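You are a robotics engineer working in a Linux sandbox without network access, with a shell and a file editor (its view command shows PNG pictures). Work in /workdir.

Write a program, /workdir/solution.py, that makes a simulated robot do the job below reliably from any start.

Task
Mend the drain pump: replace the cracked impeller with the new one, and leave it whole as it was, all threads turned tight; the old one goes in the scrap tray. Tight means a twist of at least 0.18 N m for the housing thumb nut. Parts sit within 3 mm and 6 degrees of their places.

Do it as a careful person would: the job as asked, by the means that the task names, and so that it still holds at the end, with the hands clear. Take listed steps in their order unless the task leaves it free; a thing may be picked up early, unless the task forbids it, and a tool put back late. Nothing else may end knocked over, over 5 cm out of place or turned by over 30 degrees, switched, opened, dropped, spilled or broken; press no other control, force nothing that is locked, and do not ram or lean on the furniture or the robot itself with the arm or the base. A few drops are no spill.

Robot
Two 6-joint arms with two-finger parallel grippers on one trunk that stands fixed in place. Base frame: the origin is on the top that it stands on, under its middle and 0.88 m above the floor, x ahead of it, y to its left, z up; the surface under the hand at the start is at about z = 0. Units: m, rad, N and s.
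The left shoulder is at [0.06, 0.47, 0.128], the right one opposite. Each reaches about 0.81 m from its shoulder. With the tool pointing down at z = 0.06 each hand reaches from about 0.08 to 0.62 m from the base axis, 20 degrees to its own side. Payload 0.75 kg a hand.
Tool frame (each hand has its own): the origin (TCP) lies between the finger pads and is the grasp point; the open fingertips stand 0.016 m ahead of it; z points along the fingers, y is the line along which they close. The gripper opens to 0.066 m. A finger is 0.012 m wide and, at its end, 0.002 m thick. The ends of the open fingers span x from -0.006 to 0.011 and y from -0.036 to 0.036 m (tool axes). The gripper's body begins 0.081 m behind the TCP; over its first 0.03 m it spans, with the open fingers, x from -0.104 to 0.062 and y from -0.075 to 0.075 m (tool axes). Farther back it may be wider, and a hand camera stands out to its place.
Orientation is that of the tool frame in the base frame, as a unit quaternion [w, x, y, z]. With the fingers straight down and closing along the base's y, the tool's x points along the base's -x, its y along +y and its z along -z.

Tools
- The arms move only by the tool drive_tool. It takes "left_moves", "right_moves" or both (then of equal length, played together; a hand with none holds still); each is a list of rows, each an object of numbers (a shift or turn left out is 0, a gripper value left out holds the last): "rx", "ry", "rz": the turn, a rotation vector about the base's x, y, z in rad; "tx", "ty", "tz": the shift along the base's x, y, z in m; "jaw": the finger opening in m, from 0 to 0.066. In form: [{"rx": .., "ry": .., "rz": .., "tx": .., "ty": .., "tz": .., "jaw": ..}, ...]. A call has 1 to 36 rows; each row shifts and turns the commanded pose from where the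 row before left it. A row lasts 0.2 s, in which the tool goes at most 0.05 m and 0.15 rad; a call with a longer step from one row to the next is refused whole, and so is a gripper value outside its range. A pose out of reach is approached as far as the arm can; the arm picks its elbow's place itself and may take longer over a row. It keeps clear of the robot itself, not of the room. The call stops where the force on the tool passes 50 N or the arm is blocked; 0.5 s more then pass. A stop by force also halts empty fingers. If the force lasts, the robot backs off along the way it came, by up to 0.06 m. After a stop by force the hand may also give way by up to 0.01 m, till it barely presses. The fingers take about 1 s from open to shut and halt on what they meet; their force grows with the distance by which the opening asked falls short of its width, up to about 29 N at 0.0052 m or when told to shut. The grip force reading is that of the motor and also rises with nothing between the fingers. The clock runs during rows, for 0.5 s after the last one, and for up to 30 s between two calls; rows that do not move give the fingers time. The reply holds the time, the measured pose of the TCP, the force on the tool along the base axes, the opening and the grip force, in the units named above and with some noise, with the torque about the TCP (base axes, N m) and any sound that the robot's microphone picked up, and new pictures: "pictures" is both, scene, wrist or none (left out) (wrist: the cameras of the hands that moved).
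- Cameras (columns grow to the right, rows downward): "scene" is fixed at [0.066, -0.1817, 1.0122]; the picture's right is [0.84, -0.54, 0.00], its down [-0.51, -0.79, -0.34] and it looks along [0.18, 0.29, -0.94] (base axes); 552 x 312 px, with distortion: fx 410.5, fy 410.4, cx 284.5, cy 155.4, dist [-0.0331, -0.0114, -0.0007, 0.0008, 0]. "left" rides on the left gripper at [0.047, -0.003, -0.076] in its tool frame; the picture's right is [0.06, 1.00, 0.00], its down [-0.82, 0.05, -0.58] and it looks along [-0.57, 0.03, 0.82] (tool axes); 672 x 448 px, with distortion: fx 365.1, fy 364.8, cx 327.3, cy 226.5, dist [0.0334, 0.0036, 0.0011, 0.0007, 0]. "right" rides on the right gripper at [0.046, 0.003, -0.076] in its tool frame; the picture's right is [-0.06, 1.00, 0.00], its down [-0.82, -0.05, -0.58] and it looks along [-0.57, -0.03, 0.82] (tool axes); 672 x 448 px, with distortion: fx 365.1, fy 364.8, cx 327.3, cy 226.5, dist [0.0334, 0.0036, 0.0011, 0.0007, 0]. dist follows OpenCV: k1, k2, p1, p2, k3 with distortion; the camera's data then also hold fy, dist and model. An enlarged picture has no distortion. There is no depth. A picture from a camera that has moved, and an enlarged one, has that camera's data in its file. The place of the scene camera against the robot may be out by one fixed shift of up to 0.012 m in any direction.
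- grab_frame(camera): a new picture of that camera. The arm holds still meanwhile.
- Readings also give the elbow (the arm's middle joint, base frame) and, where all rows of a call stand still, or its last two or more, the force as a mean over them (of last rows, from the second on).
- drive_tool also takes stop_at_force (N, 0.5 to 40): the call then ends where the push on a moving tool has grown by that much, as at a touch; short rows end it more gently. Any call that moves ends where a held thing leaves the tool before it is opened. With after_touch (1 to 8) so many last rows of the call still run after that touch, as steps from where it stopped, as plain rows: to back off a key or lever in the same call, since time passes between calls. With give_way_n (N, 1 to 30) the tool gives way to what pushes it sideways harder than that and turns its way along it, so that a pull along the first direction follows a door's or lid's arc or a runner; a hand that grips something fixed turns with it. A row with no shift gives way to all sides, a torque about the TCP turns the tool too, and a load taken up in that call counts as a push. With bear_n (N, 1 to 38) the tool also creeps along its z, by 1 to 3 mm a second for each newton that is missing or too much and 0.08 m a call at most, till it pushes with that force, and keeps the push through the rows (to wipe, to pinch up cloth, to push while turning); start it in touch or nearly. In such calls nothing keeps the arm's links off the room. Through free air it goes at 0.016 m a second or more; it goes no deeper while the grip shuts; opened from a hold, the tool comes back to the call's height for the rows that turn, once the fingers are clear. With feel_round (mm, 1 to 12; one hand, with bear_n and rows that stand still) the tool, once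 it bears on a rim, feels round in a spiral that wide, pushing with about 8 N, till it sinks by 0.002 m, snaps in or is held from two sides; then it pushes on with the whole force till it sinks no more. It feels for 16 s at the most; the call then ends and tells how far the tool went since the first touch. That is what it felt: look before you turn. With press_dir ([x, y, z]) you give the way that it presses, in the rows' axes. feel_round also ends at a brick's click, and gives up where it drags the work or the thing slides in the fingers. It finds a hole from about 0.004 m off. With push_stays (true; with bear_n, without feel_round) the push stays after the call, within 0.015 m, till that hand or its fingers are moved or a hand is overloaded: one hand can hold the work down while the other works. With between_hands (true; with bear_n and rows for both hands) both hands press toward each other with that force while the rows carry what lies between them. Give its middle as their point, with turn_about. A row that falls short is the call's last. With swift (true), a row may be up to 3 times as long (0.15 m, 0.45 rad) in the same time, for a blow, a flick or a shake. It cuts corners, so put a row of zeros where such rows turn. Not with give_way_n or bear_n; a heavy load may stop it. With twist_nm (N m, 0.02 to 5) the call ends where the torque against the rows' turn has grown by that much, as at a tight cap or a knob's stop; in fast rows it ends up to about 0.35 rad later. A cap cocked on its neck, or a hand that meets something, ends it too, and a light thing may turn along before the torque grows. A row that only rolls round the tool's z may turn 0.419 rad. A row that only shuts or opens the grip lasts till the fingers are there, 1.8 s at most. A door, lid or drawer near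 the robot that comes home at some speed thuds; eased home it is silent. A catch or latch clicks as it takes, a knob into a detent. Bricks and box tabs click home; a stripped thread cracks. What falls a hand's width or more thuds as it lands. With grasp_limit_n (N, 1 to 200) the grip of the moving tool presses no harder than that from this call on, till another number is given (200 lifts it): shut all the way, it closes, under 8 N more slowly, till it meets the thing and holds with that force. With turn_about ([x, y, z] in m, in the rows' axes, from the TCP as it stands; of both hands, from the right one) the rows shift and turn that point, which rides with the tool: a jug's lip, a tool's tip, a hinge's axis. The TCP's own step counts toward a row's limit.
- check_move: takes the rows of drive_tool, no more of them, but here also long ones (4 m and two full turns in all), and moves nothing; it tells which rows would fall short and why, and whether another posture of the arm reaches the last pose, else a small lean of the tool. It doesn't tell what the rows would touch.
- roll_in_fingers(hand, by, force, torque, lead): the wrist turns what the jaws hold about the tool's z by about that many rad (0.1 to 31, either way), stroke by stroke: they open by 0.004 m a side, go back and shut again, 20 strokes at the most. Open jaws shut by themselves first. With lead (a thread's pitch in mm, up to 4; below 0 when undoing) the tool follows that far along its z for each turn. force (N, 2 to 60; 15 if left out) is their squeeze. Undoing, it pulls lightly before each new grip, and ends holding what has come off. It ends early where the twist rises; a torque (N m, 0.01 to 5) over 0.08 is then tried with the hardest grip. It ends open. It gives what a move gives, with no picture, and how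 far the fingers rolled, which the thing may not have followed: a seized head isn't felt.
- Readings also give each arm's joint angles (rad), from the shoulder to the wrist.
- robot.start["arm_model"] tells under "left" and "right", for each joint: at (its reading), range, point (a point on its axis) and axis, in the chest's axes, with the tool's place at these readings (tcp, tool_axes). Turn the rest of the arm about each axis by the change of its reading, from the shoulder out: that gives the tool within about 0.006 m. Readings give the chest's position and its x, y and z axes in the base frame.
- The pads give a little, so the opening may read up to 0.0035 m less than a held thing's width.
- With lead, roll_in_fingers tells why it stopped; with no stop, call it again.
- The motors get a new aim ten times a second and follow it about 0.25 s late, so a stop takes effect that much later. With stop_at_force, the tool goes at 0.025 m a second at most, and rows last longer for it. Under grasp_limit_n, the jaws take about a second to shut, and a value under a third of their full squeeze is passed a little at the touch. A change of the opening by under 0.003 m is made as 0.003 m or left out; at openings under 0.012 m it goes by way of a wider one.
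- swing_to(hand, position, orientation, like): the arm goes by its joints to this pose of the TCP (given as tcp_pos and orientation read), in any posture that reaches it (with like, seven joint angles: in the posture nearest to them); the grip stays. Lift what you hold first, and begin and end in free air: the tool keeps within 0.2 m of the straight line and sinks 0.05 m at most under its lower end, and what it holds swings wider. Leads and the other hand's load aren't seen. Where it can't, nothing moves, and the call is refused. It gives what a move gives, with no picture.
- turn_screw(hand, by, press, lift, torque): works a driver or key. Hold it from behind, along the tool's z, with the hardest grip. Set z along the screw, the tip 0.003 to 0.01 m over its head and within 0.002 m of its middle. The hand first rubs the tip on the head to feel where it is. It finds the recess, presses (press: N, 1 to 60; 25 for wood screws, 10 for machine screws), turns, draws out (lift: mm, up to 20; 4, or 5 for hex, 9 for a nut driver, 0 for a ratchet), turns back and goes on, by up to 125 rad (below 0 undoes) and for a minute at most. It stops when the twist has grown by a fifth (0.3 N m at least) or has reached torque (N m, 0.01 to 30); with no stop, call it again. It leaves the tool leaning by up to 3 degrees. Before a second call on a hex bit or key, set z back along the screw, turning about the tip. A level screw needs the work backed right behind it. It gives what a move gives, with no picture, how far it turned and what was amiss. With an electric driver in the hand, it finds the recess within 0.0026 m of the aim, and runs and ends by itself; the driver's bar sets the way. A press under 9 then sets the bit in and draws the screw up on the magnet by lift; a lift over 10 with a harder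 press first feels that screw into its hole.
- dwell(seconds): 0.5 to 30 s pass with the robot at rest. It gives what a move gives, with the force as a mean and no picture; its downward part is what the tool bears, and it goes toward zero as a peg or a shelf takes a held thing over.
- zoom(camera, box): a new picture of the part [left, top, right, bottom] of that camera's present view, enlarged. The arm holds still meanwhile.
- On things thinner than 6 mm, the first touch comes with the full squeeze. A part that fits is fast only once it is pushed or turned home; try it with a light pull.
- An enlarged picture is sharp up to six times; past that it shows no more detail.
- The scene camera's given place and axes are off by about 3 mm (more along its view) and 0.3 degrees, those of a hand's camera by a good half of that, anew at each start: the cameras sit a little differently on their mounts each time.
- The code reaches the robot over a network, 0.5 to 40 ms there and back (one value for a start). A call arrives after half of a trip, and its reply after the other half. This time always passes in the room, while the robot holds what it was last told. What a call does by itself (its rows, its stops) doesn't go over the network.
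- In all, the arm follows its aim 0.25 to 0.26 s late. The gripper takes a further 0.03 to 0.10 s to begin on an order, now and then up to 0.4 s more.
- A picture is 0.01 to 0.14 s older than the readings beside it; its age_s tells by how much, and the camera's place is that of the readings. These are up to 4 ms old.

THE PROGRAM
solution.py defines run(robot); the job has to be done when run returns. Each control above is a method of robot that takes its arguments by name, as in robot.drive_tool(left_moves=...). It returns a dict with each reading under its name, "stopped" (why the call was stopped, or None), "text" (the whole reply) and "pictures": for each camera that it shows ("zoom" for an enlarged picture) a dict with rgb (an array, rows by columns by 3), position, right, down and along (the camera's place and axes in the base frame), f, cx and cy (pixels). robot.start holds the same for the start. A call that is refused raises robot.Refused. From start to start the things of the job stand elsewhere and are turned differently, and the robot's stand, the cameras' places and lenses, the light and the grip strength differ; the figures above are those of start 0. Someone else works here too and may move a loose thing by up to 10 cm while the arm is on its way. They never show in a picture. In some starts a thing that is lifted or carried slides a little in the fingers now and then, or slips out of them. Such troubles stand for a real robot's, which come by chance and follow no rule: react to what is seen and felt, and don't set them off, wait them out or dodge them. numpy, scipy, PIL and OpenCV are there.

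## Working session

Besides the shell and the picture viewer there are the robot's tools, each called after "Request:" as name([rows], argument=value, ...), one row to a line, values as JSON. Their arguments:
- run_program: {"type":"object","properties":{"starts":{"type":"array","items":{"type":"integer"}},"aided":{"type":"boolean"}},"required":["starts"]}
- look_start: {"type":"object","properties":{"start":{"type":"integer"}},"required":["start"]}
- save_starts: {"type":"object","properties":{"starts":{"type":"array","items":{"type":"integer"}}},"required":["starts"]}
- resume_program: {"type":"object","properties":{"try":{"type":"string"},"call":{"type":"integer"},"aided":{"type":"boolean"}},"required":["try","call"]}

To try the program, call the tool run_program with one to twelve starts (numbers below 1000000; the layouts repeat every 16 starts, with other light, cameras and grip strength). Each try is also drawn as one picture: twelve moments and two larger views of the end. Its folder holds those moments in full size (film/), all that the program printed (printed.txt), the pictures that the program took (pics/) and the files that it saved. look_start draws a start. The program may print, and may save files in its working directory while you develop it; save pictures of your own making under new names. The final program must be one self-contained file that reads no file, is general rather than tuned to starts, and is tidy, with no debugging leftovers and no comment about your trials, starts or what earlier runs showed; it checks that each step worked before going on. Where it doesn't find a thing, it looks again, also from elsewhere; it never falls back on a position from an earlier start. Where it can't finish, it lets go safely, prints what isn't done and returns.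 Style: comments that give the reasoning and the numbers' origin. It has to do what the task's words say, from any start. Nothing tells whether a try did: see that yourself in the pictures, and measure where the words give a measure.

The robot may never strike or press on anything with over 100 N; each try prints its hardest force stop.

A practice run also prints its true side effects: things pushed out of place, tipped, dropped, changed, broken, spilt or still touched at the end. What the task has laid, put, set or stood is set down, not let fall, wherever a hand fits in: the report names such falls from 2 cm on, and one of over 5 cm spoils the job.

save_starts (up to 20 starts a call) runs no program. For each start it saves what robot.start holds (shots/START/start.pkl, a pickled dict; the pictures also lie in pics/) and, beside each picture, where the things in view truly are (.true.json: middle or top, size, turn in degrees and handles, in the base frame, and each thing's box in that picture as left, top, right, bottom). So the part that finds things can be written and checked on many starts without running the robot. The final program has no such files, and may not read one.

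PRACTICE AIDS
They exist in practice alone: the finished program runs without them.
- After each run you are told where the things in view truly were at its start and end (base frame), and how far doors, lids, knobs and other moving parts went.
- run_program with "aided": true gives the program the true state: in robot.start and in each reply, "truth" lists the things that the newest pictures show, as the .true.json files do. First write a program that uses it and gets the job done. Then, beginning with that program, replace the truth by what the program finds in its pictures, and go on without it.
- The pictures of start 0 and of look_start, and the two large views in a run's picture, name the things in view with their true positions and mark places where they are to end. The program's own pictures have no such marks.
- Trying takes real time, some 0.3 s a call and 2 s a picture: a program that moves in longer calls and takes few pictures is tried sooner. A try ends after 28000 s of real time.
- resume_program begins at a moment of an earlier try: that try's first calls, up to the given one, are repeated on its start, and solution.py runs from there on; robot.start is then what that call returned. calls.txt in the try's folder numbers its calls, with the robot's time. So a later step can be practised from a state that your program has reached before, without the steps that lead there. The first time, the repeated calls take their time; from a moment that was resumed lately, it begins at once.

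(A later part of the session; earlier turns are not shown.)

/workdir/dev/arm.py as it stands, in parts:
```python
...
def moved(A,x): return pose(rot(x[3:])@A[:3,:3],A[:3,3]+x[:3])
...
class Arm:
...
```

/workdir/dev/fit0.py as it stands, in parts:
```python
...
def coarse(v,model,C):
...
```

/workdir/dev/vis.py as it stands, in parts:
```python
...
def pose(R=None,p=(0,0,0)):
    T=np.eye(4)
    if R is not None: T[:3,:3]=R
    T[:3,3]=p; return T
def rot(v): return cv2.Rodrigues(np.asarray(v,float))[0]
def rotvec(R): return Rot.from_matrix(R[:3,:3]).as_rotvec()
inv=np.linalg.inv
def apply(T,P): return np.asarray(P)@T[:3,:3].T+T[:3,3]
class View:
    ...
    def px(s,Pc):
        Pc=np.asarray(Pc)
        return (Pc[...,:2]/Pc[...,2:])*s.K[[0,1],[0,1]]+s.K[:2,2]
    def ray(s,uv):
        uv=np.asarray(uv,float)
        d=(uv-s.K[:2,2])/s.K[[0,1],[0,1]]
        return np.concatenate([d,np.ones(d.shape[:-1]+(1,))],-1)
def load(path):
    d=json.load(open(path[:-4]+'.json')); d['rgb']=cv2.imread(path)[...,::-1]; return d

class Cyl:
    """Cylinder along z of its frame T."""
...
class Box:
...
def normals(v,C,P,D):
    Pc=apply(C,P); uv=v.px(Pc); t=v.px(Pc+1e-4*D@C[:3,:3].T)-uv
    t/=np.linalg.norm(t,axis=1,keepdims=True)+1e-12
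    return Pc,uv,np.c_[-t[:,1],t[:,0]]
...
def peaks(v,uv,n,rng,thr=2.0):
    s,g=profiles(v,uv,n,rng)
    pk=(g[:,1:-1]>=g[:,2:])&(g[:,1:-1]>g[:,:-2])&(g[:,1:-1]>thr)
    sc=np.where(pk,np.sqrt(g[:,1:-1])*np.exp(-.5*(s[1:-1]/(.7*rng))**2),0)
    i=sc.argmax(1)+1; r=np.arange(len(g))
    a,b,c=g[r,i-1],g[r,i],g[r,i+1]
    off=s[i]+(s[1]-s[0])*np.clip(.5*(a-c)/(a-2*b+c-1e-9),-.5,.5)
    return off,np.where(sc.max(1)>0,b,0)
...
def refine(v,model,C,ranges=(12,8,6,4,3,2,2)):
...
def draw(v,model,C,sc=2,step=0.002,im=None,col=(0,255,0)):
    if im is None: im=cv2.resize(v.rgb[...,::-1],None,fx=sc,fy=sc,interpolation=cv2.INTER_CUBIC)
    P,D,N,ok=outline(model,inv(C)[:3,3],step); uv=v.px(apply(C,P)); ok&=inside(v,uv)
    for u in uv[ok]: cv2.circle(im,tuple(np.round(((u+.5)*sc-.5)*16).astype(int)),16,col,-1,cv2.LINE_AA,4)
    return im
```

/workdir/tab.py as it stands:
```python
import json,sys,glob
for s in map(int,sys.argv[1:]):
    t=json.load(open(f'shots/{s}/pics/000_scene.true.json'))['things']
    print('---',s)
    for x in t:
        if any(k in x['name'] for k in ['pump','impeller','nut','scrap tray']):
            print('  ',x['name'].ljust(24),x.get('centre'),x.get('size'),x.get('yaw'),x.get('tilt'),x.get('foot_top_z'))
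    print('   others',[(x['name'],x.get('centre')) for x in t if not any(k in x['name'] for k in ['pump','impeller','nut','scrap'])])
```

```bash
cd /workdir && head -n 26 runs/005_start0/printed.txt | cut -c1-900
```

```text
{'stopped': None, 'text': 'left hand would fall short: row 2 (row 2: the arm is stretched; short by 0.777 m and 0.0 rad; no clear posture reaches the last pose from here)', 'left hand would fall short': 'row 2 (row 2: the arm is stretched; short by 0.777 m and 0.0 rad; no clear posture reaches the last pose from here)', 'truth': [{'name': 'pump housing', 'centre': [0.23, 0.055, 0.125], 'size': [0.114, 0.102, 0.062], 'yaw': -90.0, 'tilt': 0, 'foot_top_z': [0.094, 0.156]}, {'name': 'new impeller', 'centre': [0.436, 0.214, 0.02], 'size': [0.042, 0.042, 0.023], 'yaw': -155.0, 'tilt': 29, 'foot_top_z': [-0.004, 0.044]}, {'name': 'housing thumb nut', 'centre': [0.25, 0.102, 0.108], 'size': [0.025, 0.025, 0.014], 'yaw': -90.0, 'tilt': 0, 'foot_top_z': [0.101, 0.115]}, {'name': 'housing thumb nut', 'centre': [0.25, 0.008, 0.108], 'size': [0.025, 0.025, 0.014], 'yaw': -90.0, 'tilt': 0, 'foot_top_
[0.25114143 0.11284399 0.17513854] [0.2512 0.1127 0.1752]
[[-0.357  0.023 -0.115 -0.173 -0.096  0.   ]
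 [-0.191 -0.041  0.21  -0.096  0.175 -0.   ]
 [-0.    -0.405 -0.297  0.004  0.001 -0.   ]
 [ 0.     0.877  0.877 -0.476  0.876  0.018]
 [ 0.     0.48   0.48   0.87   0.482  0.006]
 [-1.     0.     0.     0.131 -0.019  1.   ]]
1 q [ 2.8  5.5 -0.4 -0.2  1.2 -2.9] lag [ 14.6   3.3  10.4 -15.3 -14.6   7.5] tau [-0.28 -1.08 -0.84 -0.13 -0.09  0.03]
1 q [ 4.6  5.   3.3  4.1  5.  -1.6] lag [ 14.7   5.9   8.5 -15.4 -14.4  10. ] tau [-0.06 -0.8  -0.77  0.01 -0.18  0.01]
1 q [ 5.   6.6  8.7 13.4  7.8 -2.5] lag [ 16.3   6.3   4.8 -20.4 -13.2  14.7] tau [-0.11 -0.94 -0.39 -0.15  0.16 -0.05]
1 q [ 7.3  9.9  8.2 13.8 13.2  1.3] lag [ 15.9   5.1   7.2 -16.7 -14.5  14.7] tau [-0.45 -0.64 -0.63 -0.24 -0.19 -0.09]
1 q [ 8.3 10.1 13.4 19.9 14.3  2.8] lag [ 16.9   7.    3.8 -18.6 -11.5  17. ] tau [-0.11 -1.03 -1.14 -0.12 -0.28 -0.09]
1 q [12.8 11.5 14.9 22.3 18.9  7. ] lag [ 14.3   7.7   4.2 -16.8 -12.2  16.6] tau [ 0.   -0.65 -0.46 -0.06 -0.08 -0.04]
1 q [13.8 14.1 16.1 26.5 22.2 10.3] lag [ 15.2   7.2   4.8 -16.8 -11.3  17.1] tau [-0.3  -1.14 -1.3  -0.16 -0.37 -0.08]
1 q [15.6 16.7 15.1 35.3 28.4 15.3] lag [ 15.4   6.8   7.4 -21.4 -13.4  15.8] tau [-0.02 -1.12 -1.12 -0.1  -0.28 -0.08]
1 q [18.  17.7 20.2 33.8 31.2 19.2] lag [ 15.    7.9   4.4 -15.7 -12.2  15.8] tau [-0.24 -0.98 -0.84 -0.13 -0.14 -0.05]
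1 q [17.6 19.8 25.1 40.5 32.6 17.9] lag [ 17.2   7.7   1.4 -18.   -9.7  20.9] tau [-0.31 -0.75 -0.79 -0.25 -0.1  -0.08]
-1 q [19.3 20.9 26.  37.8 35.6 20. ] lag [ 13.6   4.2  -1.7 -19.9 -15.9  15.2] tau [-0.1  -0.05  0.5  -0.08  0.39 -0.05]
-1 q [18.5 20.8 27.1 35.5 26.9 19.4] lag [ 12.6   2.   -4.4 -21.9 -11.2  12.3] tau [-0.04 -0.63 -0.58  0.03  0.   -0.03]
-1 q [18.1 21.4 25.8 31.1 26.8 19.5] lag [ 11.1  -0.8  -5.1 -21.9 -14.8   8.5] tau [ 0.01 -0.2   0.74  0.02  0.71 -0.01]
-1 q [18.2 20.2 27.3 23.5 22.4 16.3] lag [  9.   -2.   -8.1 -18.6 -14.5   7.9] tau [-0.41  0.89  1.35 -0.11  0.6   0.11]
-1 q [18.5 21.  24.2 22.3 21.  11.1] lag [  6.7  -5.   -6.8 -21.5 -17.    9.1] tau [0.08 0.82 1.64 0.12 0.75 0.06]
-1 q [18.6 21.3 23.1 21.8 19.9 11.3] lag [  4.7  -7.5  -7.7 -25.3 -19.6   5.3] tau [0.47 0.97 1.54 0.26 0.65 0.04]
-1 q [16.2 21.3 22.3 17.5 13.5  8. ] lag [  5.1  -9.6  -8.5 -25.1 -17.6   4.8] tau [0.17 0.88 1.29 0.19 0.52 0.11]
-1 q [14.3 21.3 20.7 13.2  8.3 -1.9] lag [  4.9 -11.7  -8.4 -24.6 -16.8  10.6] tau [0.34 1.49 1.71 0.19 0.5  0.05]
```

```bash
cd /workdir/dev && cat > fing.py <<'E'
from arm import *
import pickle
class Rb: pass
ims=[]
for s in range(16):
    rb=Rb(); rb.start=pickle.load(open(f'../shots/{s}/start.pkl','rb'))
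    for h in('left','right'):
        a=Arm(rb,h); p=rb.start['pictures'][h]; v=View(p); TC=inv(a.T)@v.T
        print(s,h[0],(TC[:3,3]*1000).round(1),TC[:3,2].round(3),TC[:3,0].round(3),p['f'],p['cx'],p['cy'],p['rgb'].shape[:2],p['dist'][:2],p['model'],a.T[:3,3].round(3) if s<4 else '')
        if h=='left': ims.append(cv2.resize(p['rgb'][::-1,::-1,::-1],(336,224)))
cv2.imwrite('../pics/m1.png',np.vstack([np.hstack(ims[i*4:i*4+4]) for i in range(4)]))
E
python3 fing.py
```

```text
0 l [ 46.7  -3.5 -75.5] [-0.575  0.034  0.818] [0.061 0.998 0.001] 365.1 327.3 226.5 (448, 672) [0.0334 0.0036] radial [0.3   0.19  0.305]
0 r [ 47.2   2.5 -75.3] [-0.574 -0.034  0.818] [-0.059  0.998 -0.   ] 365.1 327.3 226.5 (448, 672) [0.0334 0.0036] radial [ 0.275 -0.086  0.304]
1 l [ 46.5  -3.6 -75.4] [-0.574  0.033  0.818] [0.061 0.998 0.002] 365.1 327.3 226.5 (448, 672) [0.0334 0.0036] radial [0.302 0.185 0.3  ]
1 r [ 47.1   2.9 -75.1] [-0.573 -0.034  0.819] [-0.058  0.998  0.001] 365.1 327.3 226.5 (448, 672) [0.0334 0.0036] radial [ 0.274 -0.087  0.3  ]
2 l [ 46.6  -3.6 -75.2] [-0.575  0.035  0.818] [0.061 0.998 0.001] 365.1 327.3 226.5 (448, 672) [0.0334 0.0036] radial [0.283 0.213 0.3  ]
2 r [ 47.3   2.9 -75.2] [-0.574 -0.034  0.818] [-0.057  0.998  0.001] 365.1 327.3 226.5 (448, 672) [0.0334 0.0036] radial [ 0.28  -0.065  0.298]
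3 l [ 46.4  -3.6 -75.3] [-0.573  0.034  0.819] [0.06  0.998 0.   ] 365.1 327.3 226.5 (448, 672) [0.0334 0.0036] radial [0.278 0.22  0.301]
3 r [ 47.2   2.9 -75.3] [-0.573 -0.033  0.819] [-0.059  0.998 -0.001] 365.1 327.3 226.5 (448, 672) [0.0334 0.0036] radial [ 0.279 -0.069  0.299]
4 l [ 46.4  -3.6 -75.4] [-0.573  0.035  0.819] [ 0.06   0.998 -0.001] 365.1 327.3 226.5 (448, 672) [0.0334 0.0036] radial 
4 r [ 46.9   3.1 -75.4] [-0.573 -0.034  0.819] [-0.06   0.998 -0.001] 365.1 327.3 226.5 (448, 672) [0.0334 0.0036] radial 
5 l [ 46.5  -3.8 -75.5] [-0.574  0.034  0.818] [0.06  0.998 0.   ] 365.1 327.3 226.5 (448, 672) [0.0334 0.0036] radial 
5 r [ 47.3   2.9 -75.1] [-0.574 -0.034  0.818] [-0.061  0.998 -0.001] 365.1 327.3 226.5 (448, 672) [0.0334 0.0036] radial 
6 l [ 46.6  -3.5 -75.4] [-0.573  0.033  0.819] [0.059 0.998 0.001] 365.1 327.3 226.5 (448, 672) [0.0334 0.0036] radial 
6 r [ 47.    2.7 -75.2] [-0.572 -0.034  0.819] [-0.063  0.998 -0.002] 365.1 327.3 226.5 (448, 672) [0.0334 0.0036] radial 
7 l [ 46.8  -3.5 -75.7] [-0.574  0.036  0.818] [ 0.06   0.998 -0.002] 365.1 327.3 226.5 (448, 672) [0.0334 0.0036] radial 
7 r [ 47.5   3.1 -75.1] [-0.574 -0.032  0.818] [-0.06   0.998 -0.002] 365.1 327.3 226.5 (448, 672) [0.0334 0.0036] radial 
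8 l [ 46.4  -3.8 -75.3] [-0.573  0.035  0.819] [0.062 0.998 0.001] 365.1 327.3 226.5 (448, 672) [0.0334 0.0036] radial 
8 r [ 47.3   2.5 -75.6] [-0.574 -0.034  0.818] [-0.058  0.998  0.001] 365.1 327.3 226.5 (448, 672) [0.0334 0.0036] radial 
9 l [ 47.   -3.4 -75.2] [-0.575  0.035  0.817] [ 0.06   0.998 -0.001] 365.1 327.3 226.5 (448, 672) [0.0334 0.0036] radial 
9 r [ 47.3   2.7 -75.2] [-0.574 -0.034  0.818] [-0.058  0.998 -0.   ] 365.1 327.3 226.5 (448, 672) [0.0334 0.0036] radial 
10 l [ 46.4  -3.7 -75.2] [-0.574  0.035  0.818] [0.061 0.998 0.001] 365.1 327.3 226.5 (448, 672) [0.0334 0.0036] radial 
10 r [ 47.    2.9 -75.5] [-0.573 -0.034  0.819] [-0.057  0.998  0.002] 365.1 327.3 226.5 (448, 672) [0.0334 0.0036] radial 
11 l [ 46.6  -3.6 -75.4] [-0.574  0.034  0.818] [0.059 0.998 0.   ] 365.1 327.3 226.5 (448, 672) [0.0334 0.0036] radial 
11 r [ 47.8   2.8 -75.1] [-0.575 -0.036  0.818] [-0.061  0.998  0.001] 365.1 327.3 226.5 (448, 672) [0.0334 0.0036] radial 
12 l [ 46.5  -3.4 -75.4] [-0.576  0.035  0.817] [ 0.06   0.998 -0.   ] 365.1 327.3 226.5 (448, 672) [0.0334 0.0036] radial 
12 r [ 47.5   2.8 -75.4] [-0.575 -0.032  0.818] [-0.058  0.998 -0.002] 365.1 327.3 226.5 (448, 672) [0.0334 0.0036] radial 
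13 l [ 46.5  -3.7 -75.4] [-0.572  0.035  0.82 ] [0.062 0.998 0.001] 365.1 327.3 226.5 (448, 672) [0.0334 0.0036] radial 
13 r [ 47.4   2.9 -75. ] [-0.573 -0.035  0.819] [-0.059  0.998  0.001] 365.1 327.3 226.5 (448, 672) [0.0334 0.0036] radial 
14 l [ 46.5  -3.5 -75.4] [-0.573  0.034  0.819] [0.061 0.998 0.001] 365.1 327.3 226.5 (448, 672) [0.0334 0.0036] radial 
14 r [ 47.3   2.7 -75.2] [-0.573 -0.034  0.819] [-0.059  0.998  0.   ] 365.1 327.3 226.5 (448, 672) [0.0334 0.0036] radial 
15 l [ 46.8  -3.8 -75.8] [-0.575  0.035  0.818] [0.061 0.998 0.   ] 365.1 327.3 226.5 (448, 672) [0.0334 0.0036] radial 
15 r [ 47.2   2.7 -75.3] [-0.574 -0.034  0.818] [-0.06   0.998 -0.001] 365.1 327.3 226.5 (448, 672) [0.0334 0.0036] radial 
```

View /workdir/pics/m1.png

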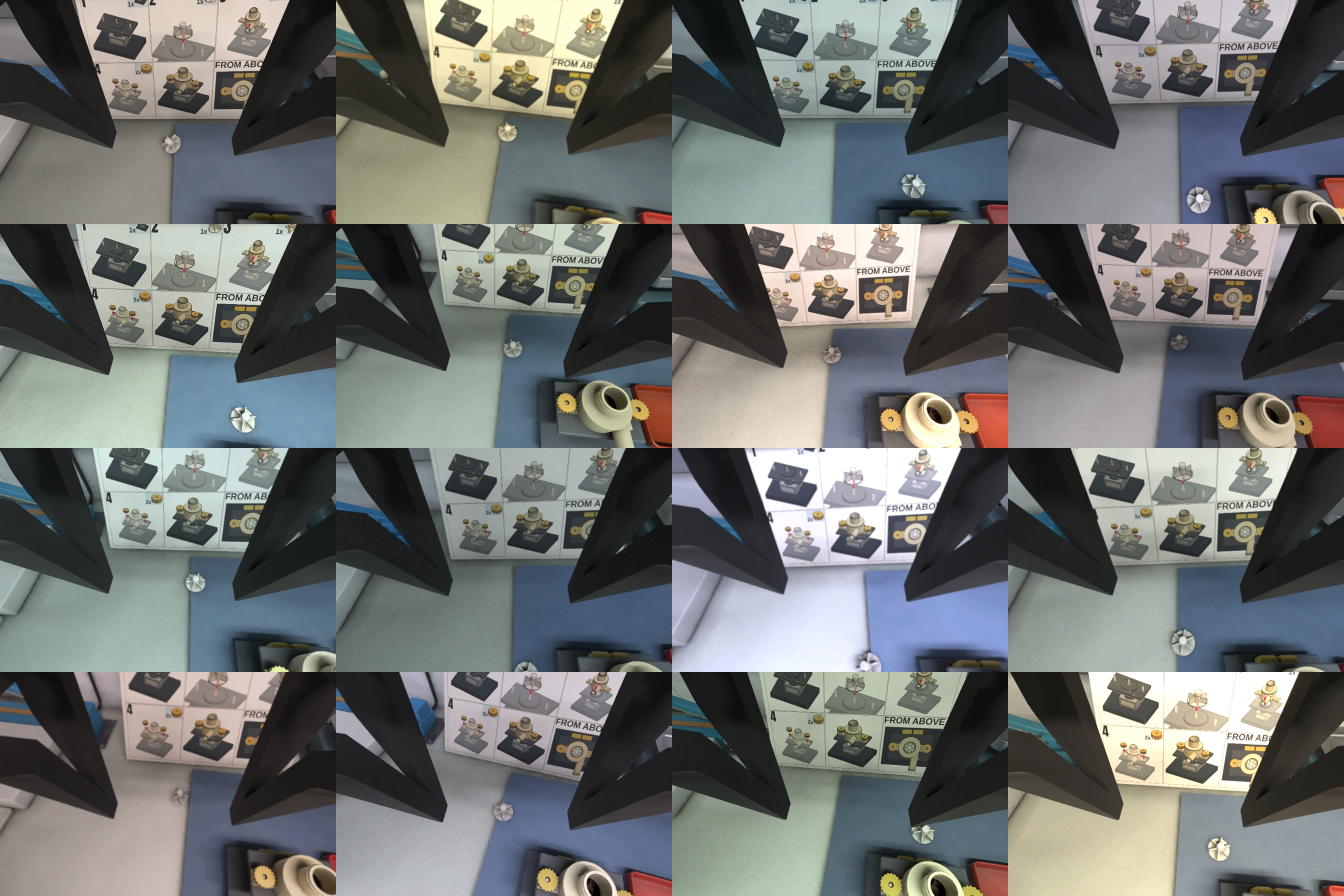

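```bash
cd /workdir/dev && cat > fing2.py <<'E'
from arm import *
import pickle
class Rb: pass
data=[];TCs={'left':[],'right':[]}
for s in range(16):
    rb=Rb(); rb.start=pickle.load(open(f'../shots/{s}/start.pkl','rb'))
    for h in('left','right'):
        a=Arm(rb,h); v=View(rb.start['pictures'][h]); TCs[h].append(inv(a.T)@v.T); data.append((2*s+(h=='right'),h,v,a.width))
TC={h:pose(Rot.from_matrix([t[:3,:3] for t in T]).mean().as_matrix(),np.mean(T,0)[:3,3]) for h,T in TCs.items()}
print(TC)
for r in pickle.load(open('../runs/004_start0/log.pkl','rb'))[11:21]:
    if 'left' in r['pictures']: data.append((0,'left',View(r['pictures']['left']),r['left_gripper_width']))
v=data[0][2]
for uv in [(140,0),(232,265),(225,295),(30,205),(0,228),(577,0),(465,277),(469,310),(672,252)]:
    d=TC['left'][:3,:3]@v.ray((671-uv[0],447-uv[1])); o=TC['left'][:3,3]; t=(np.sign(d[1])*.033-o[1])/d[1]; print(uv,((o+t*d)*1000).round(1))
pickle.dump((data,TC),open('fing.pkl','wb'))
ims=[cv2.resize(data[i][2].rgb[::-1,::-1,::-1][150:340,130:560],None,fx=3,fy=3,interpolation=cv2.INTER_CUBIC) for i in(32,35)]
cv2.imwrite('../pics/m1.png',np.clip(np.sqrt(np.vstack(ims)/255.)*300,0,255))
E
python3 fing2.py
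```

```text
{'left': array([[ 0.060448  , -0.81676695, -0.57379246,  0.04659525],
       [ 0.9981713 ,  0.04963289,  0.03450544, -0.0035946 ],
       [ 0.00029607, -0.57482895,  0.81827354, -0.07542499],
       [ 0.        ,  0.        ,  0.        ,  1.        ]]), 'right': array([[-0.05924476, -0.81696095, -0.57364175,  0.04726154],
       [ 0.99824346, -0.04861478, -0.03386141,  0.00279183],
       [-0.00022402, -0.57464024,  0.8184061 , -0.0752442 ],
       [ 0.        ,  0.        ,  0.        ,  1.        ]])}
(140, 0) [-14.3  33.  -47.7]
(232, 265) [-3.4 33.  22. ]
(225, 295) [ 6.  33.  22.7]
(30, 205) [ 23.8  33.  -42.9]
(0, 228) [ 27.8  33.  -44.2]
(577, 0) [-10.1 -33.  -51.3]
(465, 277) [  1.5 -33.   12.1]
(469, 310) [ 10.4 -33.   12.7]
(672, 252) [ 27.7 -33.  -46. ][ WARN:0@0.873] global loadsave.cpp:1063 imwrite_ Unsupported depth image for selected encoder is fallbacked to CV_8U.
```

View /workdir/pics/m1.png

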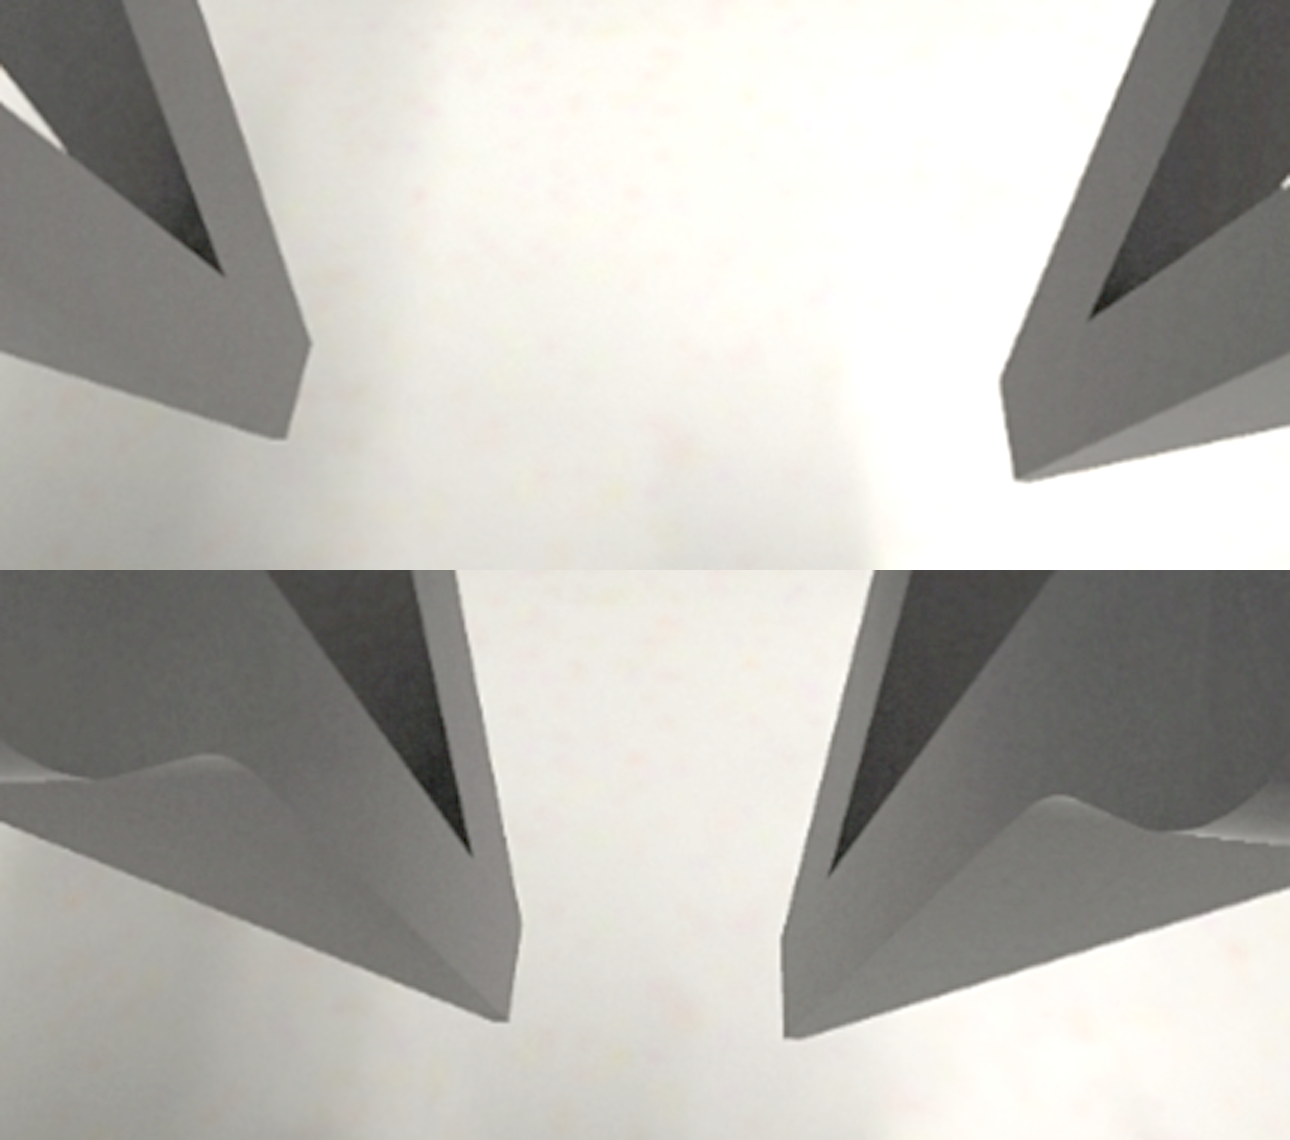

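```bash
cd /workdir/dev && cat > fing3.py <<'E'
from arm import *
import pickle
from scipy.sparse import lil_matrix
data,TC=pickle.load(open('fing.pkl','rb'))
# params mm: xa0,ya0,zt,xa1,ya1,xb0,yc0,xc1,yc1
p=np.array([-1,0,17,-9,0,8.2,1,21,6.])
def pts(p,w):
    xa0,ya0,zt,xa1,ya1,xb0,yc0,xc1,yc1=p/1000; P=[];D=[]
    for s in(-1,1):
        for a,b,n in (([xa0,ya0,zt],[xa1,ya1,-.03],20),([xa0,ya0,zt],[xb0,ya0,zt],10),([xb0,yc0,zt],[xc1,yc1,-.03],20)):
            a=(np.array(a)+[0,w/2,0])*[1,s,1];b=(np.array(b)+[0,w/2,0])*[1,s,1]
            t=np.linspace(.08,.92,n)[:,None];P.append(a+t*(b-a));D.append(np.tile((b-a)/np.linalg.norm(b-a),(n,1)))
    return np.vstack(P),np.vstack(D)
X=np.zeros((32,6))
def cam(h,x): return inv(moved(TC[h],x/1000))
for k,h,v,w in data[:32]:
    best=(-1,)
    P,D=pts(p,w)
    for dx in np.arange(-3,3.1,.75):
      for dy in np.arange(-3,3.1,.6):
        for dz in(-3,-1.5,0,1.5,3):
            x=np.array([dx,dy,dz,0,0,0]);Pc,uv,n=normals(v,cam(h,x),P,D); off,g=peaks(v,uv,n,2); sc=np.minimum(g,25).mean()
            if sc>best[0]:best=(sc,x)
    X[k]=best[1]
for rng in(10,8,5,3,2):
    obs=[]
    for k,h,v,w in data:
        P,D=pts(p,w);Pc,uv,n=normals(v,cam(h,X[k]),P,D); off,g=peaks(v,uv,n,rng); obs.append((uv+off[:,None]*n,n,(g>8)*1.))
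    def res(z):
        p=z[:9];X=z[9:].reshape(32,6)
        r=[((q-v.px(apply(cam(h,X[k]),pts(p,w)[0])))*n).sum(1)*wt for (k,h,v,w),(q,n,wt) in zip(data,obs)]
        return np.r_[np.concatenate(r),(X*[.3,.3,.3,.2,.2,.2]).ravel()]
    o=least_squares(res,np.r_[p,X.ravel()],loss='soft_l1',f_scale=.7,max_nfev=5);p=o.x[:9];X=o.x[9:].reshape(32,6)
    print(p.round(2),np.median(abs(o.fun)))
print(X.std(0).round(2),X[::2].mean(0).round(2),X[1::2].mean(0).round(2),abs(X).max(0).round(1),X[0].round(2))
print([round(float(np.std(r)),2) for r in o.fun[:len(data)*100].reshape(-1,100)])
E
time python3 fing3.py
```

```text
[-1.94  0.16 16.12 -9.62  0.27  8.2   1.58 21.07  7.03] 0.43932351018596594
[ -1.2   -0.1   15.27 -16.06   3.62   8.77   1.33  19.49  14.42] 0.16169287865828907
[ -1.32  -0.03  15.5  -16.43   3.83   8.61   1.82  19.36  15.32] 0.1631015166800726
[ -1.21  -0.02  15.52 -17.2    4.28   8.51   2.61  17.76  21.77] 0.12966652144296495
[ -0.6   -0.09  16.44 -17.39   4.56   9.14   2.39  18.61  21.92] 0.08906433998085117
[1.45 1.02 1.86 3.13 1.45 2.23] [ 0.79  0.55  0.1  -3.49 -0.02 -1.6 ] [-0.72  0.09  0.06  1.48 -0.02  1.48] [3.3 2.9 4.3 7.9 3.9 4.2] [ 1.53  1.02 -1.78 -4.97 -1.95 -0.39]
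[0.25, 0.22, 0.24, 0.13, 0.14, 0.17, 0.12, 0.17, 0.12, 0.25, 0.12, 0.18, 0.11, 0.09, 0.11, 0.11, 0.17, 0.1, 0.11, 0.12, 0.23, 0.2, 0.24, 0.14, 0.18, 0.2, 0.1, 0.29, 0.26, 0.13, 0.12, 0.13, 0.14, 0.11, 0.28, 0.31, 0.4]
real	0m26.660s
user	0m29.914s
sys	0m0.204s
```

```bash
cd /workdir/dev && sed -i 's/^p=np.array.*/p=np.array([-1,0,16,-16,3,8.8,1.2,20,14.])/; s/max_nfev=5/max_nfev=25,x_scale="jac"/; s/for rng in(10,8,5,3,2)/for rng in(12,6,3,2)/' fing3.py && cat >> fing3.py <<'E'
ims=[]
for i in (32,35,36):
    k,h,v,w=data[i]; im=np.clip(np.sqrt(v.rgb[...,::-1]/255.)*300,0,255).astype(np.uint8).copy()
    for u in v.px(apply(cam(h,X[k]),pts(p,w)[0])): cv2.circle(im,tuple(u.round().astype(int)),1,(0,0,255),-1)
    ims.append(im[::-1,::-1][:340,100:600])
cv2.imwrite('../pics/m1.png',np.hstack(ims))
E
time python3 fing3.py
```

```text
[ -0.61  -0.08  16.36 -17.15   4.4    9.26   1.97  19.19  19.63] 0.09094499010373844
[ -0.61  -0.09  16.32 -17.28   4.51   9.13   2.42  18.66  21.54] 0.08927877940800742
[ -0.6   -0.09  16.3  -17.34   4.54   9.12   2.47  18.59  21.81] 0.0842196308958951
[ -0.6   -0.09  16.3  -17.33   4.54   9.12   2.47  18.59  21.8 ] 0.08453373803516337
[1.44 1.   1.85 3.29 1.48 2.26] [ 0.79  0.52 -0.04 -3.69  0.03 -1.7 ] [-0.71  0.1  -0.08  1.55 -0.15  1.53] [3.3 2.9 4.4 8.2 4.1 3.9] [ 1.51  0.99 -1.92 -5.16 -1.75 -0.52]
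[0.2, 0.1, 0.18, 0.11, 0.14, 0.16, 0.25, 0.2, 0.14, 0.19, 0.09, 0.15, 0.1, 0.23, 0.12, 0.11, 0.11, 0.12, 0.11, 0.1, 0.18, 0.16, 0.15, 0.15, 0.15, 0.17, 0.24, 0.17, 0.17, 0.21, 0.14, 0.15, 0.13, 0.1, 0.29, 0.3, 0.42]
real	0m41.261s
user	0m46.648s
sys	0m0.172s
```

View /workdir/pics/m1.png

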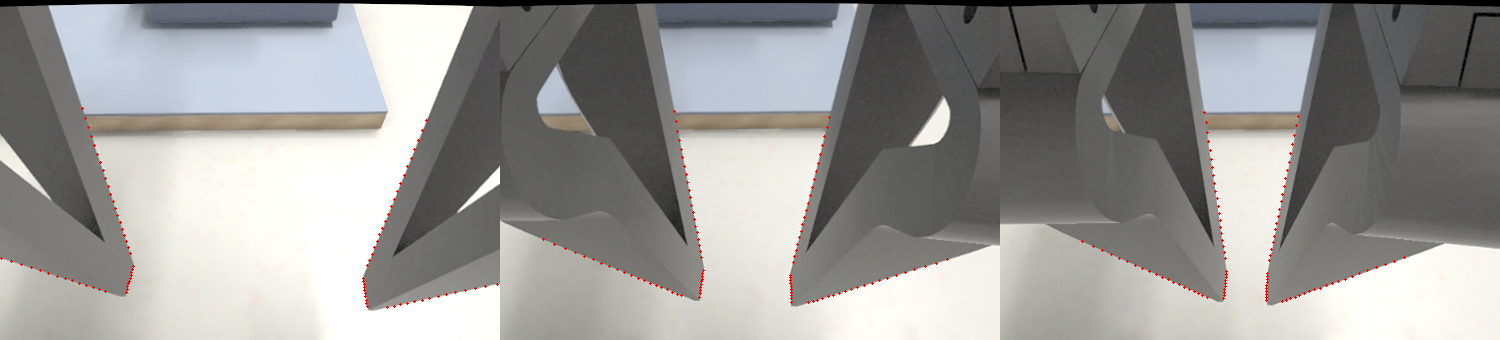

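```bash
cd /workdir && sed -n 9,24p runs/005_start3/printed.txt | cut -c1-200
```

```text
1 q [ 7.   4.  -0.3 -0.2  2.6  1.4] lag [ 13.2  -1.3   5.7 -14.3 -16.1   9. ] tau [-0.05 -0.33  0.65 -0.04  0.57 -0.08]
1 q [ 7.4  4.5 -1.3  4.3  3.9 -1.6] lag [ 14.8   0.2   8.6 -14.6 -13.5  15.8] tau [-0.08 -0.51 -0.38 -0.11 -0.05 -0.07]
1 q [ 7.8  5.6  3.4 10.4  4.6  0.7] lag [ 16.4   1.2   5.7 -16.6 -10.2  17.4] tau [-0.15 -0.59 -0.51 -0.16 -0.11 -0.08]
1 q [14.2  7.8  3.9 10.9 10.   9.9] lag [ 12.    1.1   7.1 -13.  -11.5  12.1] tau [-0.17 -0.68 -0.6  -0.1  -0.11 -0.08]
1 q [13.8  9.   7.7 17.  11.5  8.7] lag [ 14.3   1.9   5.2 -14.9  -9.   17.2] tau [-0.11 -0.67 -1.   -0.15 -0.33 -0.06]
1 q [14.3 10.   9.5 21.3 15.9 10. ] lag [ 15.8   3.    5.3 -14.9  -9.4  19.7] tau [-0.09 -0.87 -1.04 -0.13 -0.29 -0.09]
1 q [18.1 13.3 10.5 26.2 20.5 16. ] lag [ 14.    1.8   6.1 -15.7  -9.8  17.6] tau [-0.04 -0.8  -0.56 -0.11 -0.03 -0.03]
1 q [21.6 13.1 14.  28.5 24.9 19.2] lag [ 12.3   4.1   4.5 -13.9 -10.1  18.1] tau [ 0.06 -0.94 -0.97 -0.01 -0.22 -0.06]
1 q [22.3 16.1 13.9 33.4 30.8 29.2] lag [ 13.7   3.2   6.1 -14.7 -11.8  12.1] tau [ 0.16 -0.44 -0.17  0.05  0.07 -0.06]
1 q [24.1 20.6 14.1 38.7 37.  31.7] lag [ 13.9   0.8   7.7 -15.9 -13.9  13.4] tau [ 0.04 -0.39 -0.6  -0.08 -0.28 -0.08]
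-1 q [23.9 21.  14.8 38.2 34.  32.9] lag [ 12.3  -1.8   5.  -19.9 -14.4   8.6] tau [ 0.   -0.67 -0.43  0.02  0.06 -0.04]
-1 q [23.5 21.8 13.3 34.5 29.5 31.6] lag [ 10.7  -4.8   4.7 -20.5 -13.8   6.3] tau [-0.28 -0.31 -0.52 -0.03 -0.15  0.08]
-1 q [24.  20.1 16.2 31.4 25.1 26.8] lag [  8.2  -5.5   0.2 -21.6 -13.3   7.2] tau [-0.05  0.26  0.41  0.06  0.23  0.08]
-1 q [23.4 21.2 14.8 25.2 18.8 18.4] lag [  6.8  -9.    0.2 -19.4 -11.5  11.7] tau [0.15 0.2  0.2  0.16 0.07 0.05]
-1 q [23.4 21.8 14.6 19.6 13.9 19.1] lag [  4.9 -11.8  -1.2 -18.2 -10.6   7.4] tau [-0.28  0.23 -0.8  -0.09 -0.68  0.  ]
-1 q [24.1 20.8 16.2 13.2 13.  19.3] lag [  2.2 -13.   -4.7 -16.2 -13.6   3.3] tau [-0.06  0.88  0.89  0.06  0.26  0.07]
```

Request:
save_starts(starts=[16,17,26,27,32,1003,20012,999999])

```text
shots/16: start.pkl, pics/000_scene.true.json, pics/000_right.true.json, pics/000_left.true.json
shots/17: start.pkl, pics/000_scene.true.json, pics/000_right.true.json, pics/000_left.true.json
shots/26: start.pkl, pics/000_scene.true.json, pics/000_right.true.json, pics/000_left.true.json
shots/27: start.pkl, pics/000_scene.true.json, pics/000_right.true.json, pics/000_left.true.json
shots/32: start.pkl, pics/000_scene.true.json, pics/000_right.true.json, pics/000_left.true.json
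shots/1003: start.pkl, pics/000_scene.true.json, pics/000_right.true.json, pics/000_left.true.json
shots/20012: start.pkl, pics/000_scene.true.json, pics/000_right.true.json, pics/000_left.true.json
shots/999999: start.pkl, pics/000_scene.true.json, pics/000_right.true.json, pics/000_left.true.json
```

```bash
cd /workdir && python3 tab.py 16 17 26 27 32 1003 20012 999999 | grep -E -e '---|new imp|nut|tray  '
```

```text
--- 16
   new impeller             [0.435, 0.214, 0.021] [0.042, 0.042, 0.023] -155.0 31 [-0.004, 0.045]
   housing thumb nut        [0.25, 0.102, 0.108] [0.025, 0.025, 0.014] -90.0 0 [0.101, 0.115]
   housing thumb nut        [0.25, 0.008, 0.108] [0.025, 0.025, 0.014] -90.0 0 [0.101, 0.115]
   scrap tray               [0.265, -0.105, 0.024] [0.12, 0.1, 0.025] -90.0 0 [0.012, 0.037]
--- 17
   new impeller             [0.454, 0.19, 0.019] [0.042, 0.042, 0.023] 131.0 0 [0.007, 0.03]
   housing thumb nut        [0.26, 0.104, 0.103] [0.025, 0.025, 0.014] -92.0 0 [0.096, 0.11]
   housing thumb nut        [0.256, 0.01, 0.103] [0.025, 0.025, 0.014] -92.0 0 [0.096, 0.11]
   scrap tray               [0.266, -0.103, 0.02] [0.12, 0.1, 0.025] -92.0 0 [0.007, 0.032]
--- 26
   new impeller             [0.272, 0.214, 0.017] [0.042, 0.042, 0.023] -141.0 29 [-0.007, 0.042]
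   housing thumb nut        [0.23, 0.1, 0.105] [0.025, 0.025, 0.014] -88.0 0 [0.098, 0.112]
   housing thumb nut        [0.233, 0.006, 0.105] [0.025, 0.025, 0.014] -88.0 0 [0.098, 0.112]
   scrap tray               [0.251, -0.106, 0.022] [0.12, 0.1, 0.025] -88.0 0 [0.009, 0.034]
--- 27
   new impeller             [0.323, 0.2, 0.015] [0.042, 0.042, 0.023] 55.0 0 [0.003, 0.026]
   housing thumb nut        [0.253, 0.1, 0.099] [0.025, 0.025, 0.014] -85.0 0 [0.092, 0.106]
   housing thumb nut        [0.26, 0.006, 0.099] [0.025, 0.025, 0.014] -85.0 0 [0.092, 0.106]
   scrap tray               [0.248, -0.093, 0.016] [0.12, 0.1, 0.025] -2.0 0 [0.003, 0.028]
--- 32
   new impeller             [0.436, 0.214, 0.02] [0.042, 0.042, 0.023] -155.0 29 [-0.004, 0.044]
   housing thumb nut        [0.25, 0.102, 0.108] [0.025, 0.025, 0.014] -90.0 0 [0.101, 0.115]
   housing thumb nut        [0.25, 0.008, 0.108] [0.025, 0.025, 0.014] -90.0 0 [0.101, 0.115]
   scrap tray               [0.265, -0.105, 0.024] [0.12, 0.1, 0.025] -90.0 0 [0.012, 0.037]
--- 1003
   new impeller             [0.323, 0.2, 0.015] [0.042, 0.042, 0.023] 55.0 0 [0.003, 0.026]
   housing thumb nut        [0.253, 0.1, 0.099] [0.025, 0.025, 0.014] -85.0 0 [0.092, 0.106]
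   housing thumb nut        [0.26, 0.006, 0.099] [0.025, 0.025, 0.014] -85.0 0 [0.092, 0.106]
   scrap tray               [0.248, -0.093, 0.016] [0.12, 0.1, 0.025] -2.0 0 [0.003, 0.028]
--- 20012
   new impeller             [0.444, 0.207, 0.004] [0.042, 0.042, 0.023] 71.0 0 [-0.007, 0.016]
   housing thumb nut        [0.272, 0.091, 0.101] [0.025, 0.025, 0.014] -94.0 0 [0.094, 0.108]
   housing thumb nut        [0.265, -0.002, 0.101] [0.025, 0.025, 0.014] -94.0 0 [0.094, 0.108]
   scrap tray               [0.271, -0.116, 0.017] [0.12, 0.1, 0.025] -94.0 0 [0.005, 0.03]
--- 999999
   new impeller             [0.364, 0.206, 0.016] [0.042, 0.042, 0.023] -132.0 0 [0.004, 0.027]
   housing thumb nut        [0.251, 0.178, 0.1] [0.025, 0.025, 0.014] -88.0 0 [0.093, 0.107]
   housing thumb nut        [0.255, 0.084, 0.1] [0.025, 0.025, 0.014] -88.0 0 [0.093, 0.107]
```

```bash
cd /workdir && cat > dev/lib.py <<'E'
from vis import *
import pickle,time
np.set_printoptions(suppress=True,linewidth=200)
DOWN=np.diag([-1.,1,-1])
def down(yaw=0,pitch=0): return rot([0,0,np.radians(yaw)])@rot([0,np.radians(pitch),0])@DOWN
def twist(A,B): return np.r_[B[:3,3]-A[:3,3],rotvec(B[:3,:3]@A[:3,:3].T)]
def moved(A,x): return pose(rot(x[3:])@A[:3,:3],A[:3,3]+x[:3])
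def show(x): return f'{(x[:3]*1000).round(1)}mm {np.degrees(x[3:]).round(1)}d'
def shift(x,y,z): return pose(None,[x,y,z])
def log(*a):
    with open('log.txt','a') as f: print(*a,file=f)
O=pose(rot([0,-np.pi/2,0]),[0,-.0185,.019])
MOTOR=[Box([-.055,-.075,-.082],[.055,.075,-.064],.002,edges='ts',tag='base'),Box([-.038,-.058,-.007],[.038,.058,0],.002,tag='plate'),
       Box([-.026,-.034,-.068],[.054,.034,-.025],edges='')]
HOUSING=[Cyl(.031,0,.036,tag='body'),Cyl(.016,.036,.054,edges='bs',tag='neck'),Cyl(.016,.05,.062,edges='t',tag='rim'),Cyl(.013,.05,.062,edges='t',solid=False,tag='bore'),
       Cyl(.017,.055,.057,edges='s',tag='bead'),Box([-.01,-.057,0],[.01,.057,.007],.0003,tag='ear',crease=True),
       Cyl(.01,.03,.063,O,edges='s',tag='out'),Cyl(.01,0,.071,O,edges='t',tag='oend'),Cyl(.0075,.06,.071,O,edges='t',solid=False,tag='obore')]
def NUT(T=None): return [Cyl(.0127,.004,.014,T,tag='nut'),Cyl(.0031,.01,.014,T,edges='t',solid=False,tag='hole'),Cyl(.008,0,.005,T,edges='')]
PUMP=MOTOR+HOUSING+NUT(shift(0,.047,.007))+NUT(shift(0,-.047,.007))
def finger_lines(w):
    return [((np.array(a)+[0,w/2,0])*[1,s,1],(np.array(b)+[0,w/2,0])*[1,s,1]) for s in(-1,1) for a,b in
      (([-.0006,0,.0163],[-.0173,.0046,-.03]),([-.0006,-.0001,.0163],[.0091,-.0001,.0163]),([.0091,.0025,.0163],[.0186,.0218,-.03]))]
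def finger_mask(v,mount,w):
    m=np.zeros(v.rgb.shape[:2],np.uint8)
    for s in(-1,1):
        P=np.array([[-.0006,0,.0163],[.0091,0,.0163],[.0091,.0025,.0163],[.0227,.03,-.05],[.03,.06,-.06],[-.03,.06,-.075],[-.0335,.009,-.075]])
        uv=v.px(apply(inv(mount),(P+[0,w/2,0])*[1,s,1]))
        cv2.fillPoly(m,[uv.round().astype(np.int32)],1)
    v.mask=cv2.dilate(m,np.ones((9,9)))
def calibrate(v,mount,w):
    t=np.linspace(.08,.92,16)[:,None]; L=finger_lines(w)
    P=np.vstack([a+t*(b-a) for a,b in L]);D=np.vstack([0*t+(b-a)/np.linalg.norm(b-a) for a,b in L])
    def score(x):
        Pc,uv,n=normals(v,inv(moved(mount,x)),P,D); return np.minimum(peaks(v,uv,n,2)[1],25).mean()
    x=max((np.array([a,b,c,0,0,0])/1000 for a in np.arange(-4,4.1,1) for b in np.arange(-4,4.1,.8) for c in(-4,-2,0,2,4)),key=score)
    for rng in(8,4,2):
        Pc,uv,n=normals(v,inv(moved(mount,x)),P,D); off,g=peaks(v,uv,n,rng); q=uv+off[:,None]*n
        o=least_squares(lambda x:np.r_[((q-v.px(apply(inv(moved(mount,x)),P)))*n).sum(1)*(g>6),x*[300,300,300,300,300,300]],x,loss='soft_l1',f_scale=.5,x_scale=1e-3);x=o.x
    log('calib',show(x),np.median(abs(o.fun)))
    return moved(mount,x)
from fit0 import coarse
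def fit(v,model,C,n=4):
    rs=np.random.RandomState(0); out=[refine(v,model,C)]
    for i in range(n):
        c=max(out,key=lambda o:o[1])[0]
        out.append(refine(v,model,pose(rot(rs.randn(3)*.025)@c[:3,:3],c[:3,3]*(1+rs.randn()*.01)),(8,6,4,3,2,2)))
    return max(out,key=lambda o:o[1])
JO=[0,1,3,4,5,6]
class Hand:
    def __init__(s,robot,h):
        s.robot,s.h=robot,h; s.take(robot.start); s.model=robot.start['arm_model'][h]
        s.hi=np.array([5,5,0,3,-2,4])/1000; s.lo=np.array([-5,-20,-10,-3,-8,-4])/1000
        s.cmd=pose(DOWN,s.T[:3,3]+(s.fk(s.q)[1]@(s.hi+s.lo)/2)[:3])
        s.err=np.zeros(6)
        v=View(robot.start['pictures'][h]); s.nominal=inv(s.T)@v.T; s.mount=calibrate(v,s.nominal,s.width)
    def __getstate__(s): return {k:v for k,v in s.__dict__.items() if k not in('robot','r')}
    def take(s,r):
        h=s.h; q=r[h+'_orientation']; s.r=r
        s.T=pose(Rot.from_quat([*q[1:],q[0]]).as_matrix(),r[h+'_tcp_pos'])
        s.q=np.array(r[h+'_joint angles'])[JO]; s.w=np.r_[r[h+'_ft_force'],r[h+'_wrist_torque']]
        s.width=r[h+'_gripper_width']; s.grip=r[h+'_grasp_force']
        return r
    def fk(s,q):
        m=s.model; A=np.eye(4); ax=[];pt=[]
        for i,qi in zip(JO,q):
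            a=np.array(m['axis'][i]);a/=np.linalg.norm(a);p=np.array(m['point'][i])
            ax.append(A[:3,:3]@a);pt.append(apply(A,p)); R=rot(a*(qi-m['at'][i])); A=A@pose(R,p-R@p)
        T=A@pose(np.array(m['tool_axes']).T,m['tcp'])
        return shift(0,0,.128)@T,np.array([np.r_[np.cross(a,T[:3,3]-p),a] for a,p in zip(ax,pt)]).T
    def true(s): return moved(s.T,s.err)
    def rows(s,A,B,lin=.03,ang=.12,ease=True):
        x=twist(A,B); n=int(max(1,np.ceil(np.linalg.norm(x[:3])/lin),np.ceil(np.linalg.norm(x[3:])/ang)))
        f=[1]*(n-1)+([.6,.3,.1] if ease and (np.linalg.norm(x[:3])>.004 or np.linalg.norm(x[3:])>.03) else [1])
        return [dict(zip(['tx','ty','tz','rx','ry','rz'],map(float,x*k/n))) for k in f]
    def drive(s,rows,**k):
        while len(rows)>36: s.take(s.robot.drive_tool(**{s.h+'_moves':rows[:30]})); rows=rows[30:]
        r=s.take(s.robot.drive_tool(**{s.h+'_moves':rows},**k))
        if r['stopped']: log('STOPPED',r['stopped'])
        return r
    def go(s,target,jaw=None,rest=0,lin=.03,ang=.12,learn=True,**k):
        G=moved(target,-s.err); x=twist(s.T,G); J0=s.fk(s.q)[1]; q=s.q.copy()
        for i in range(10): q=q+np.linalg.solve(s.fk(q)[1],x/10)
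        J1=s.fk(q)[1]; lag=np.linalg.solve(J0,twist(s.T,s.cmd))
        l0=np.clip(lag+np.linalg.solve(J0,x)/.002*(s.hi-s.lo),s.lo,s.hi)
        l1=np.clip(l0+np.linalg.solve(J1,x)/.002*(s.hi-s.lo),s.lo,s.hi) if np.linalg.norm(x)>.02 else l0
        A=moved(s.T,J0@l0);B=moved(G,J1@l1)
        rows=s.rows(s.cmd,A,ease=False)+s.rows(A,B,lin,ang)+[{} for _ in range(rest)]
        if jaw is not None: rows[0]['jaw']=jaw
        s.cmd=B; r=s.drive(rows,**k)
        res=np.linalg.solve(J1,twist(s.T,G))
        log(s.h,'t',r['time'],'go',show(x),'res',show(twist(s.T,G)),'q',(res*1000).round(1),'lag',((l1+res)*1000).round(1),'F',s.w)
        if learn:
            res=np.clip(res,-.005,.005)
            up,dn=l1>=s.hi,l1<=s.lo
            s.hi=s.hi+res*(.5*up+.15*dn); s.lo=s.lo+res*(.5*dn+.15*up); s.hi=np.maximum(s.hi,s.lo+.002)
        return r
    def view(s,box=None):
        r=s.robot.grab_frame(camera=s.h) if box is None else s.robot.zoom(camera=s.h,box=[int(b) for b in box])
        v=View(r['pictures'][s.h if box is None else 'zoom']); finger_mask(v,s.mount,s.width); s.truth={}
        for t in r.get('truth',[]): s.truth.setdefault(t['name'],[]).append(t)
        v.T=s.true()@s.mount
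        return v
    def locate(s,W,model,wide=False):
        v=s.view(); C=inv(v.T)@W
        if wide: C=coarse(v,model,C)
        C,sc=fit(v,model,C); T=W@inv(C)@inv(s.mount); s.err=twist(s.T,T); v.T=T@s.mount
        log(s.h,'locate',round(sc,2),'err',show(s.err))
        save(v,model,C); s.v=v
        return sc
    def servo(s,target,W,model,tol=.0006,n=6):
        for i in range(n):
            s.go(target); s.locate(W,model); x=twist(s.true(),target); log('   off',show(x))
            if np.linalg.norm(x[:2])<tol and abs(x[2])<2*tol and np.linalg.norm(x[3:])<.015: break
N=[0]
def save(v,model,C):
    N[0]+=1; cv2.imwrite(f'fit{N[0]:03d}.jpg',draw(v,model,C,1)); pickle.dump((dict(rgb=v.rgb,K=v.K,T=v.T,mask=v.mask),C),open(f'fit{N[0]:03d}.pkl','wb'))
E
cat > solution.py <<'E'
import sys
sys.path.insert(0,'/workdir/dev')
from lib import *
def run(robot):
    L=Hand(robot,'left');R=Hand(robot,'right')
    m=[t for t in robot.start['truth'] if t['name']=='drain pump motor'][0]
    W=pose(rot([0,0,np.radians(m['yaw']+90)]),np.array(m['centre'])+[0,0,.03])
    R.go(pose(down(),[0.2,-0.25,0.25]))
    def at(z): return W@pose(down(-90),[0,.047,z])@shift(-.003,0,-.016)
    L.go(at(.08)); L.locate(W,PUMP,True)
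    L.go(at(.035),jaw=.045)
    L.servo(at(.03),W,PUMP)
    L.servo(at(.013),W,PUMP)
    def nut():
        L.view(); return [(t['centre'],t['yaw']) for t in L.truth['housing thumb nut']]
    for by in(-.5,-1,-3,-6):
        r=L.take(robot.roll_in_fingers(hand='left',by=by,lead=-1,torque=.6,force=25))
        log([l for l in r['text'].split('\n') if not l.startswith(('right','chest'))]); log(nut())
        L.locate(W,PUMP); log(show(twist(at(.013),L.true())))
E
```

```text
(no output)
```

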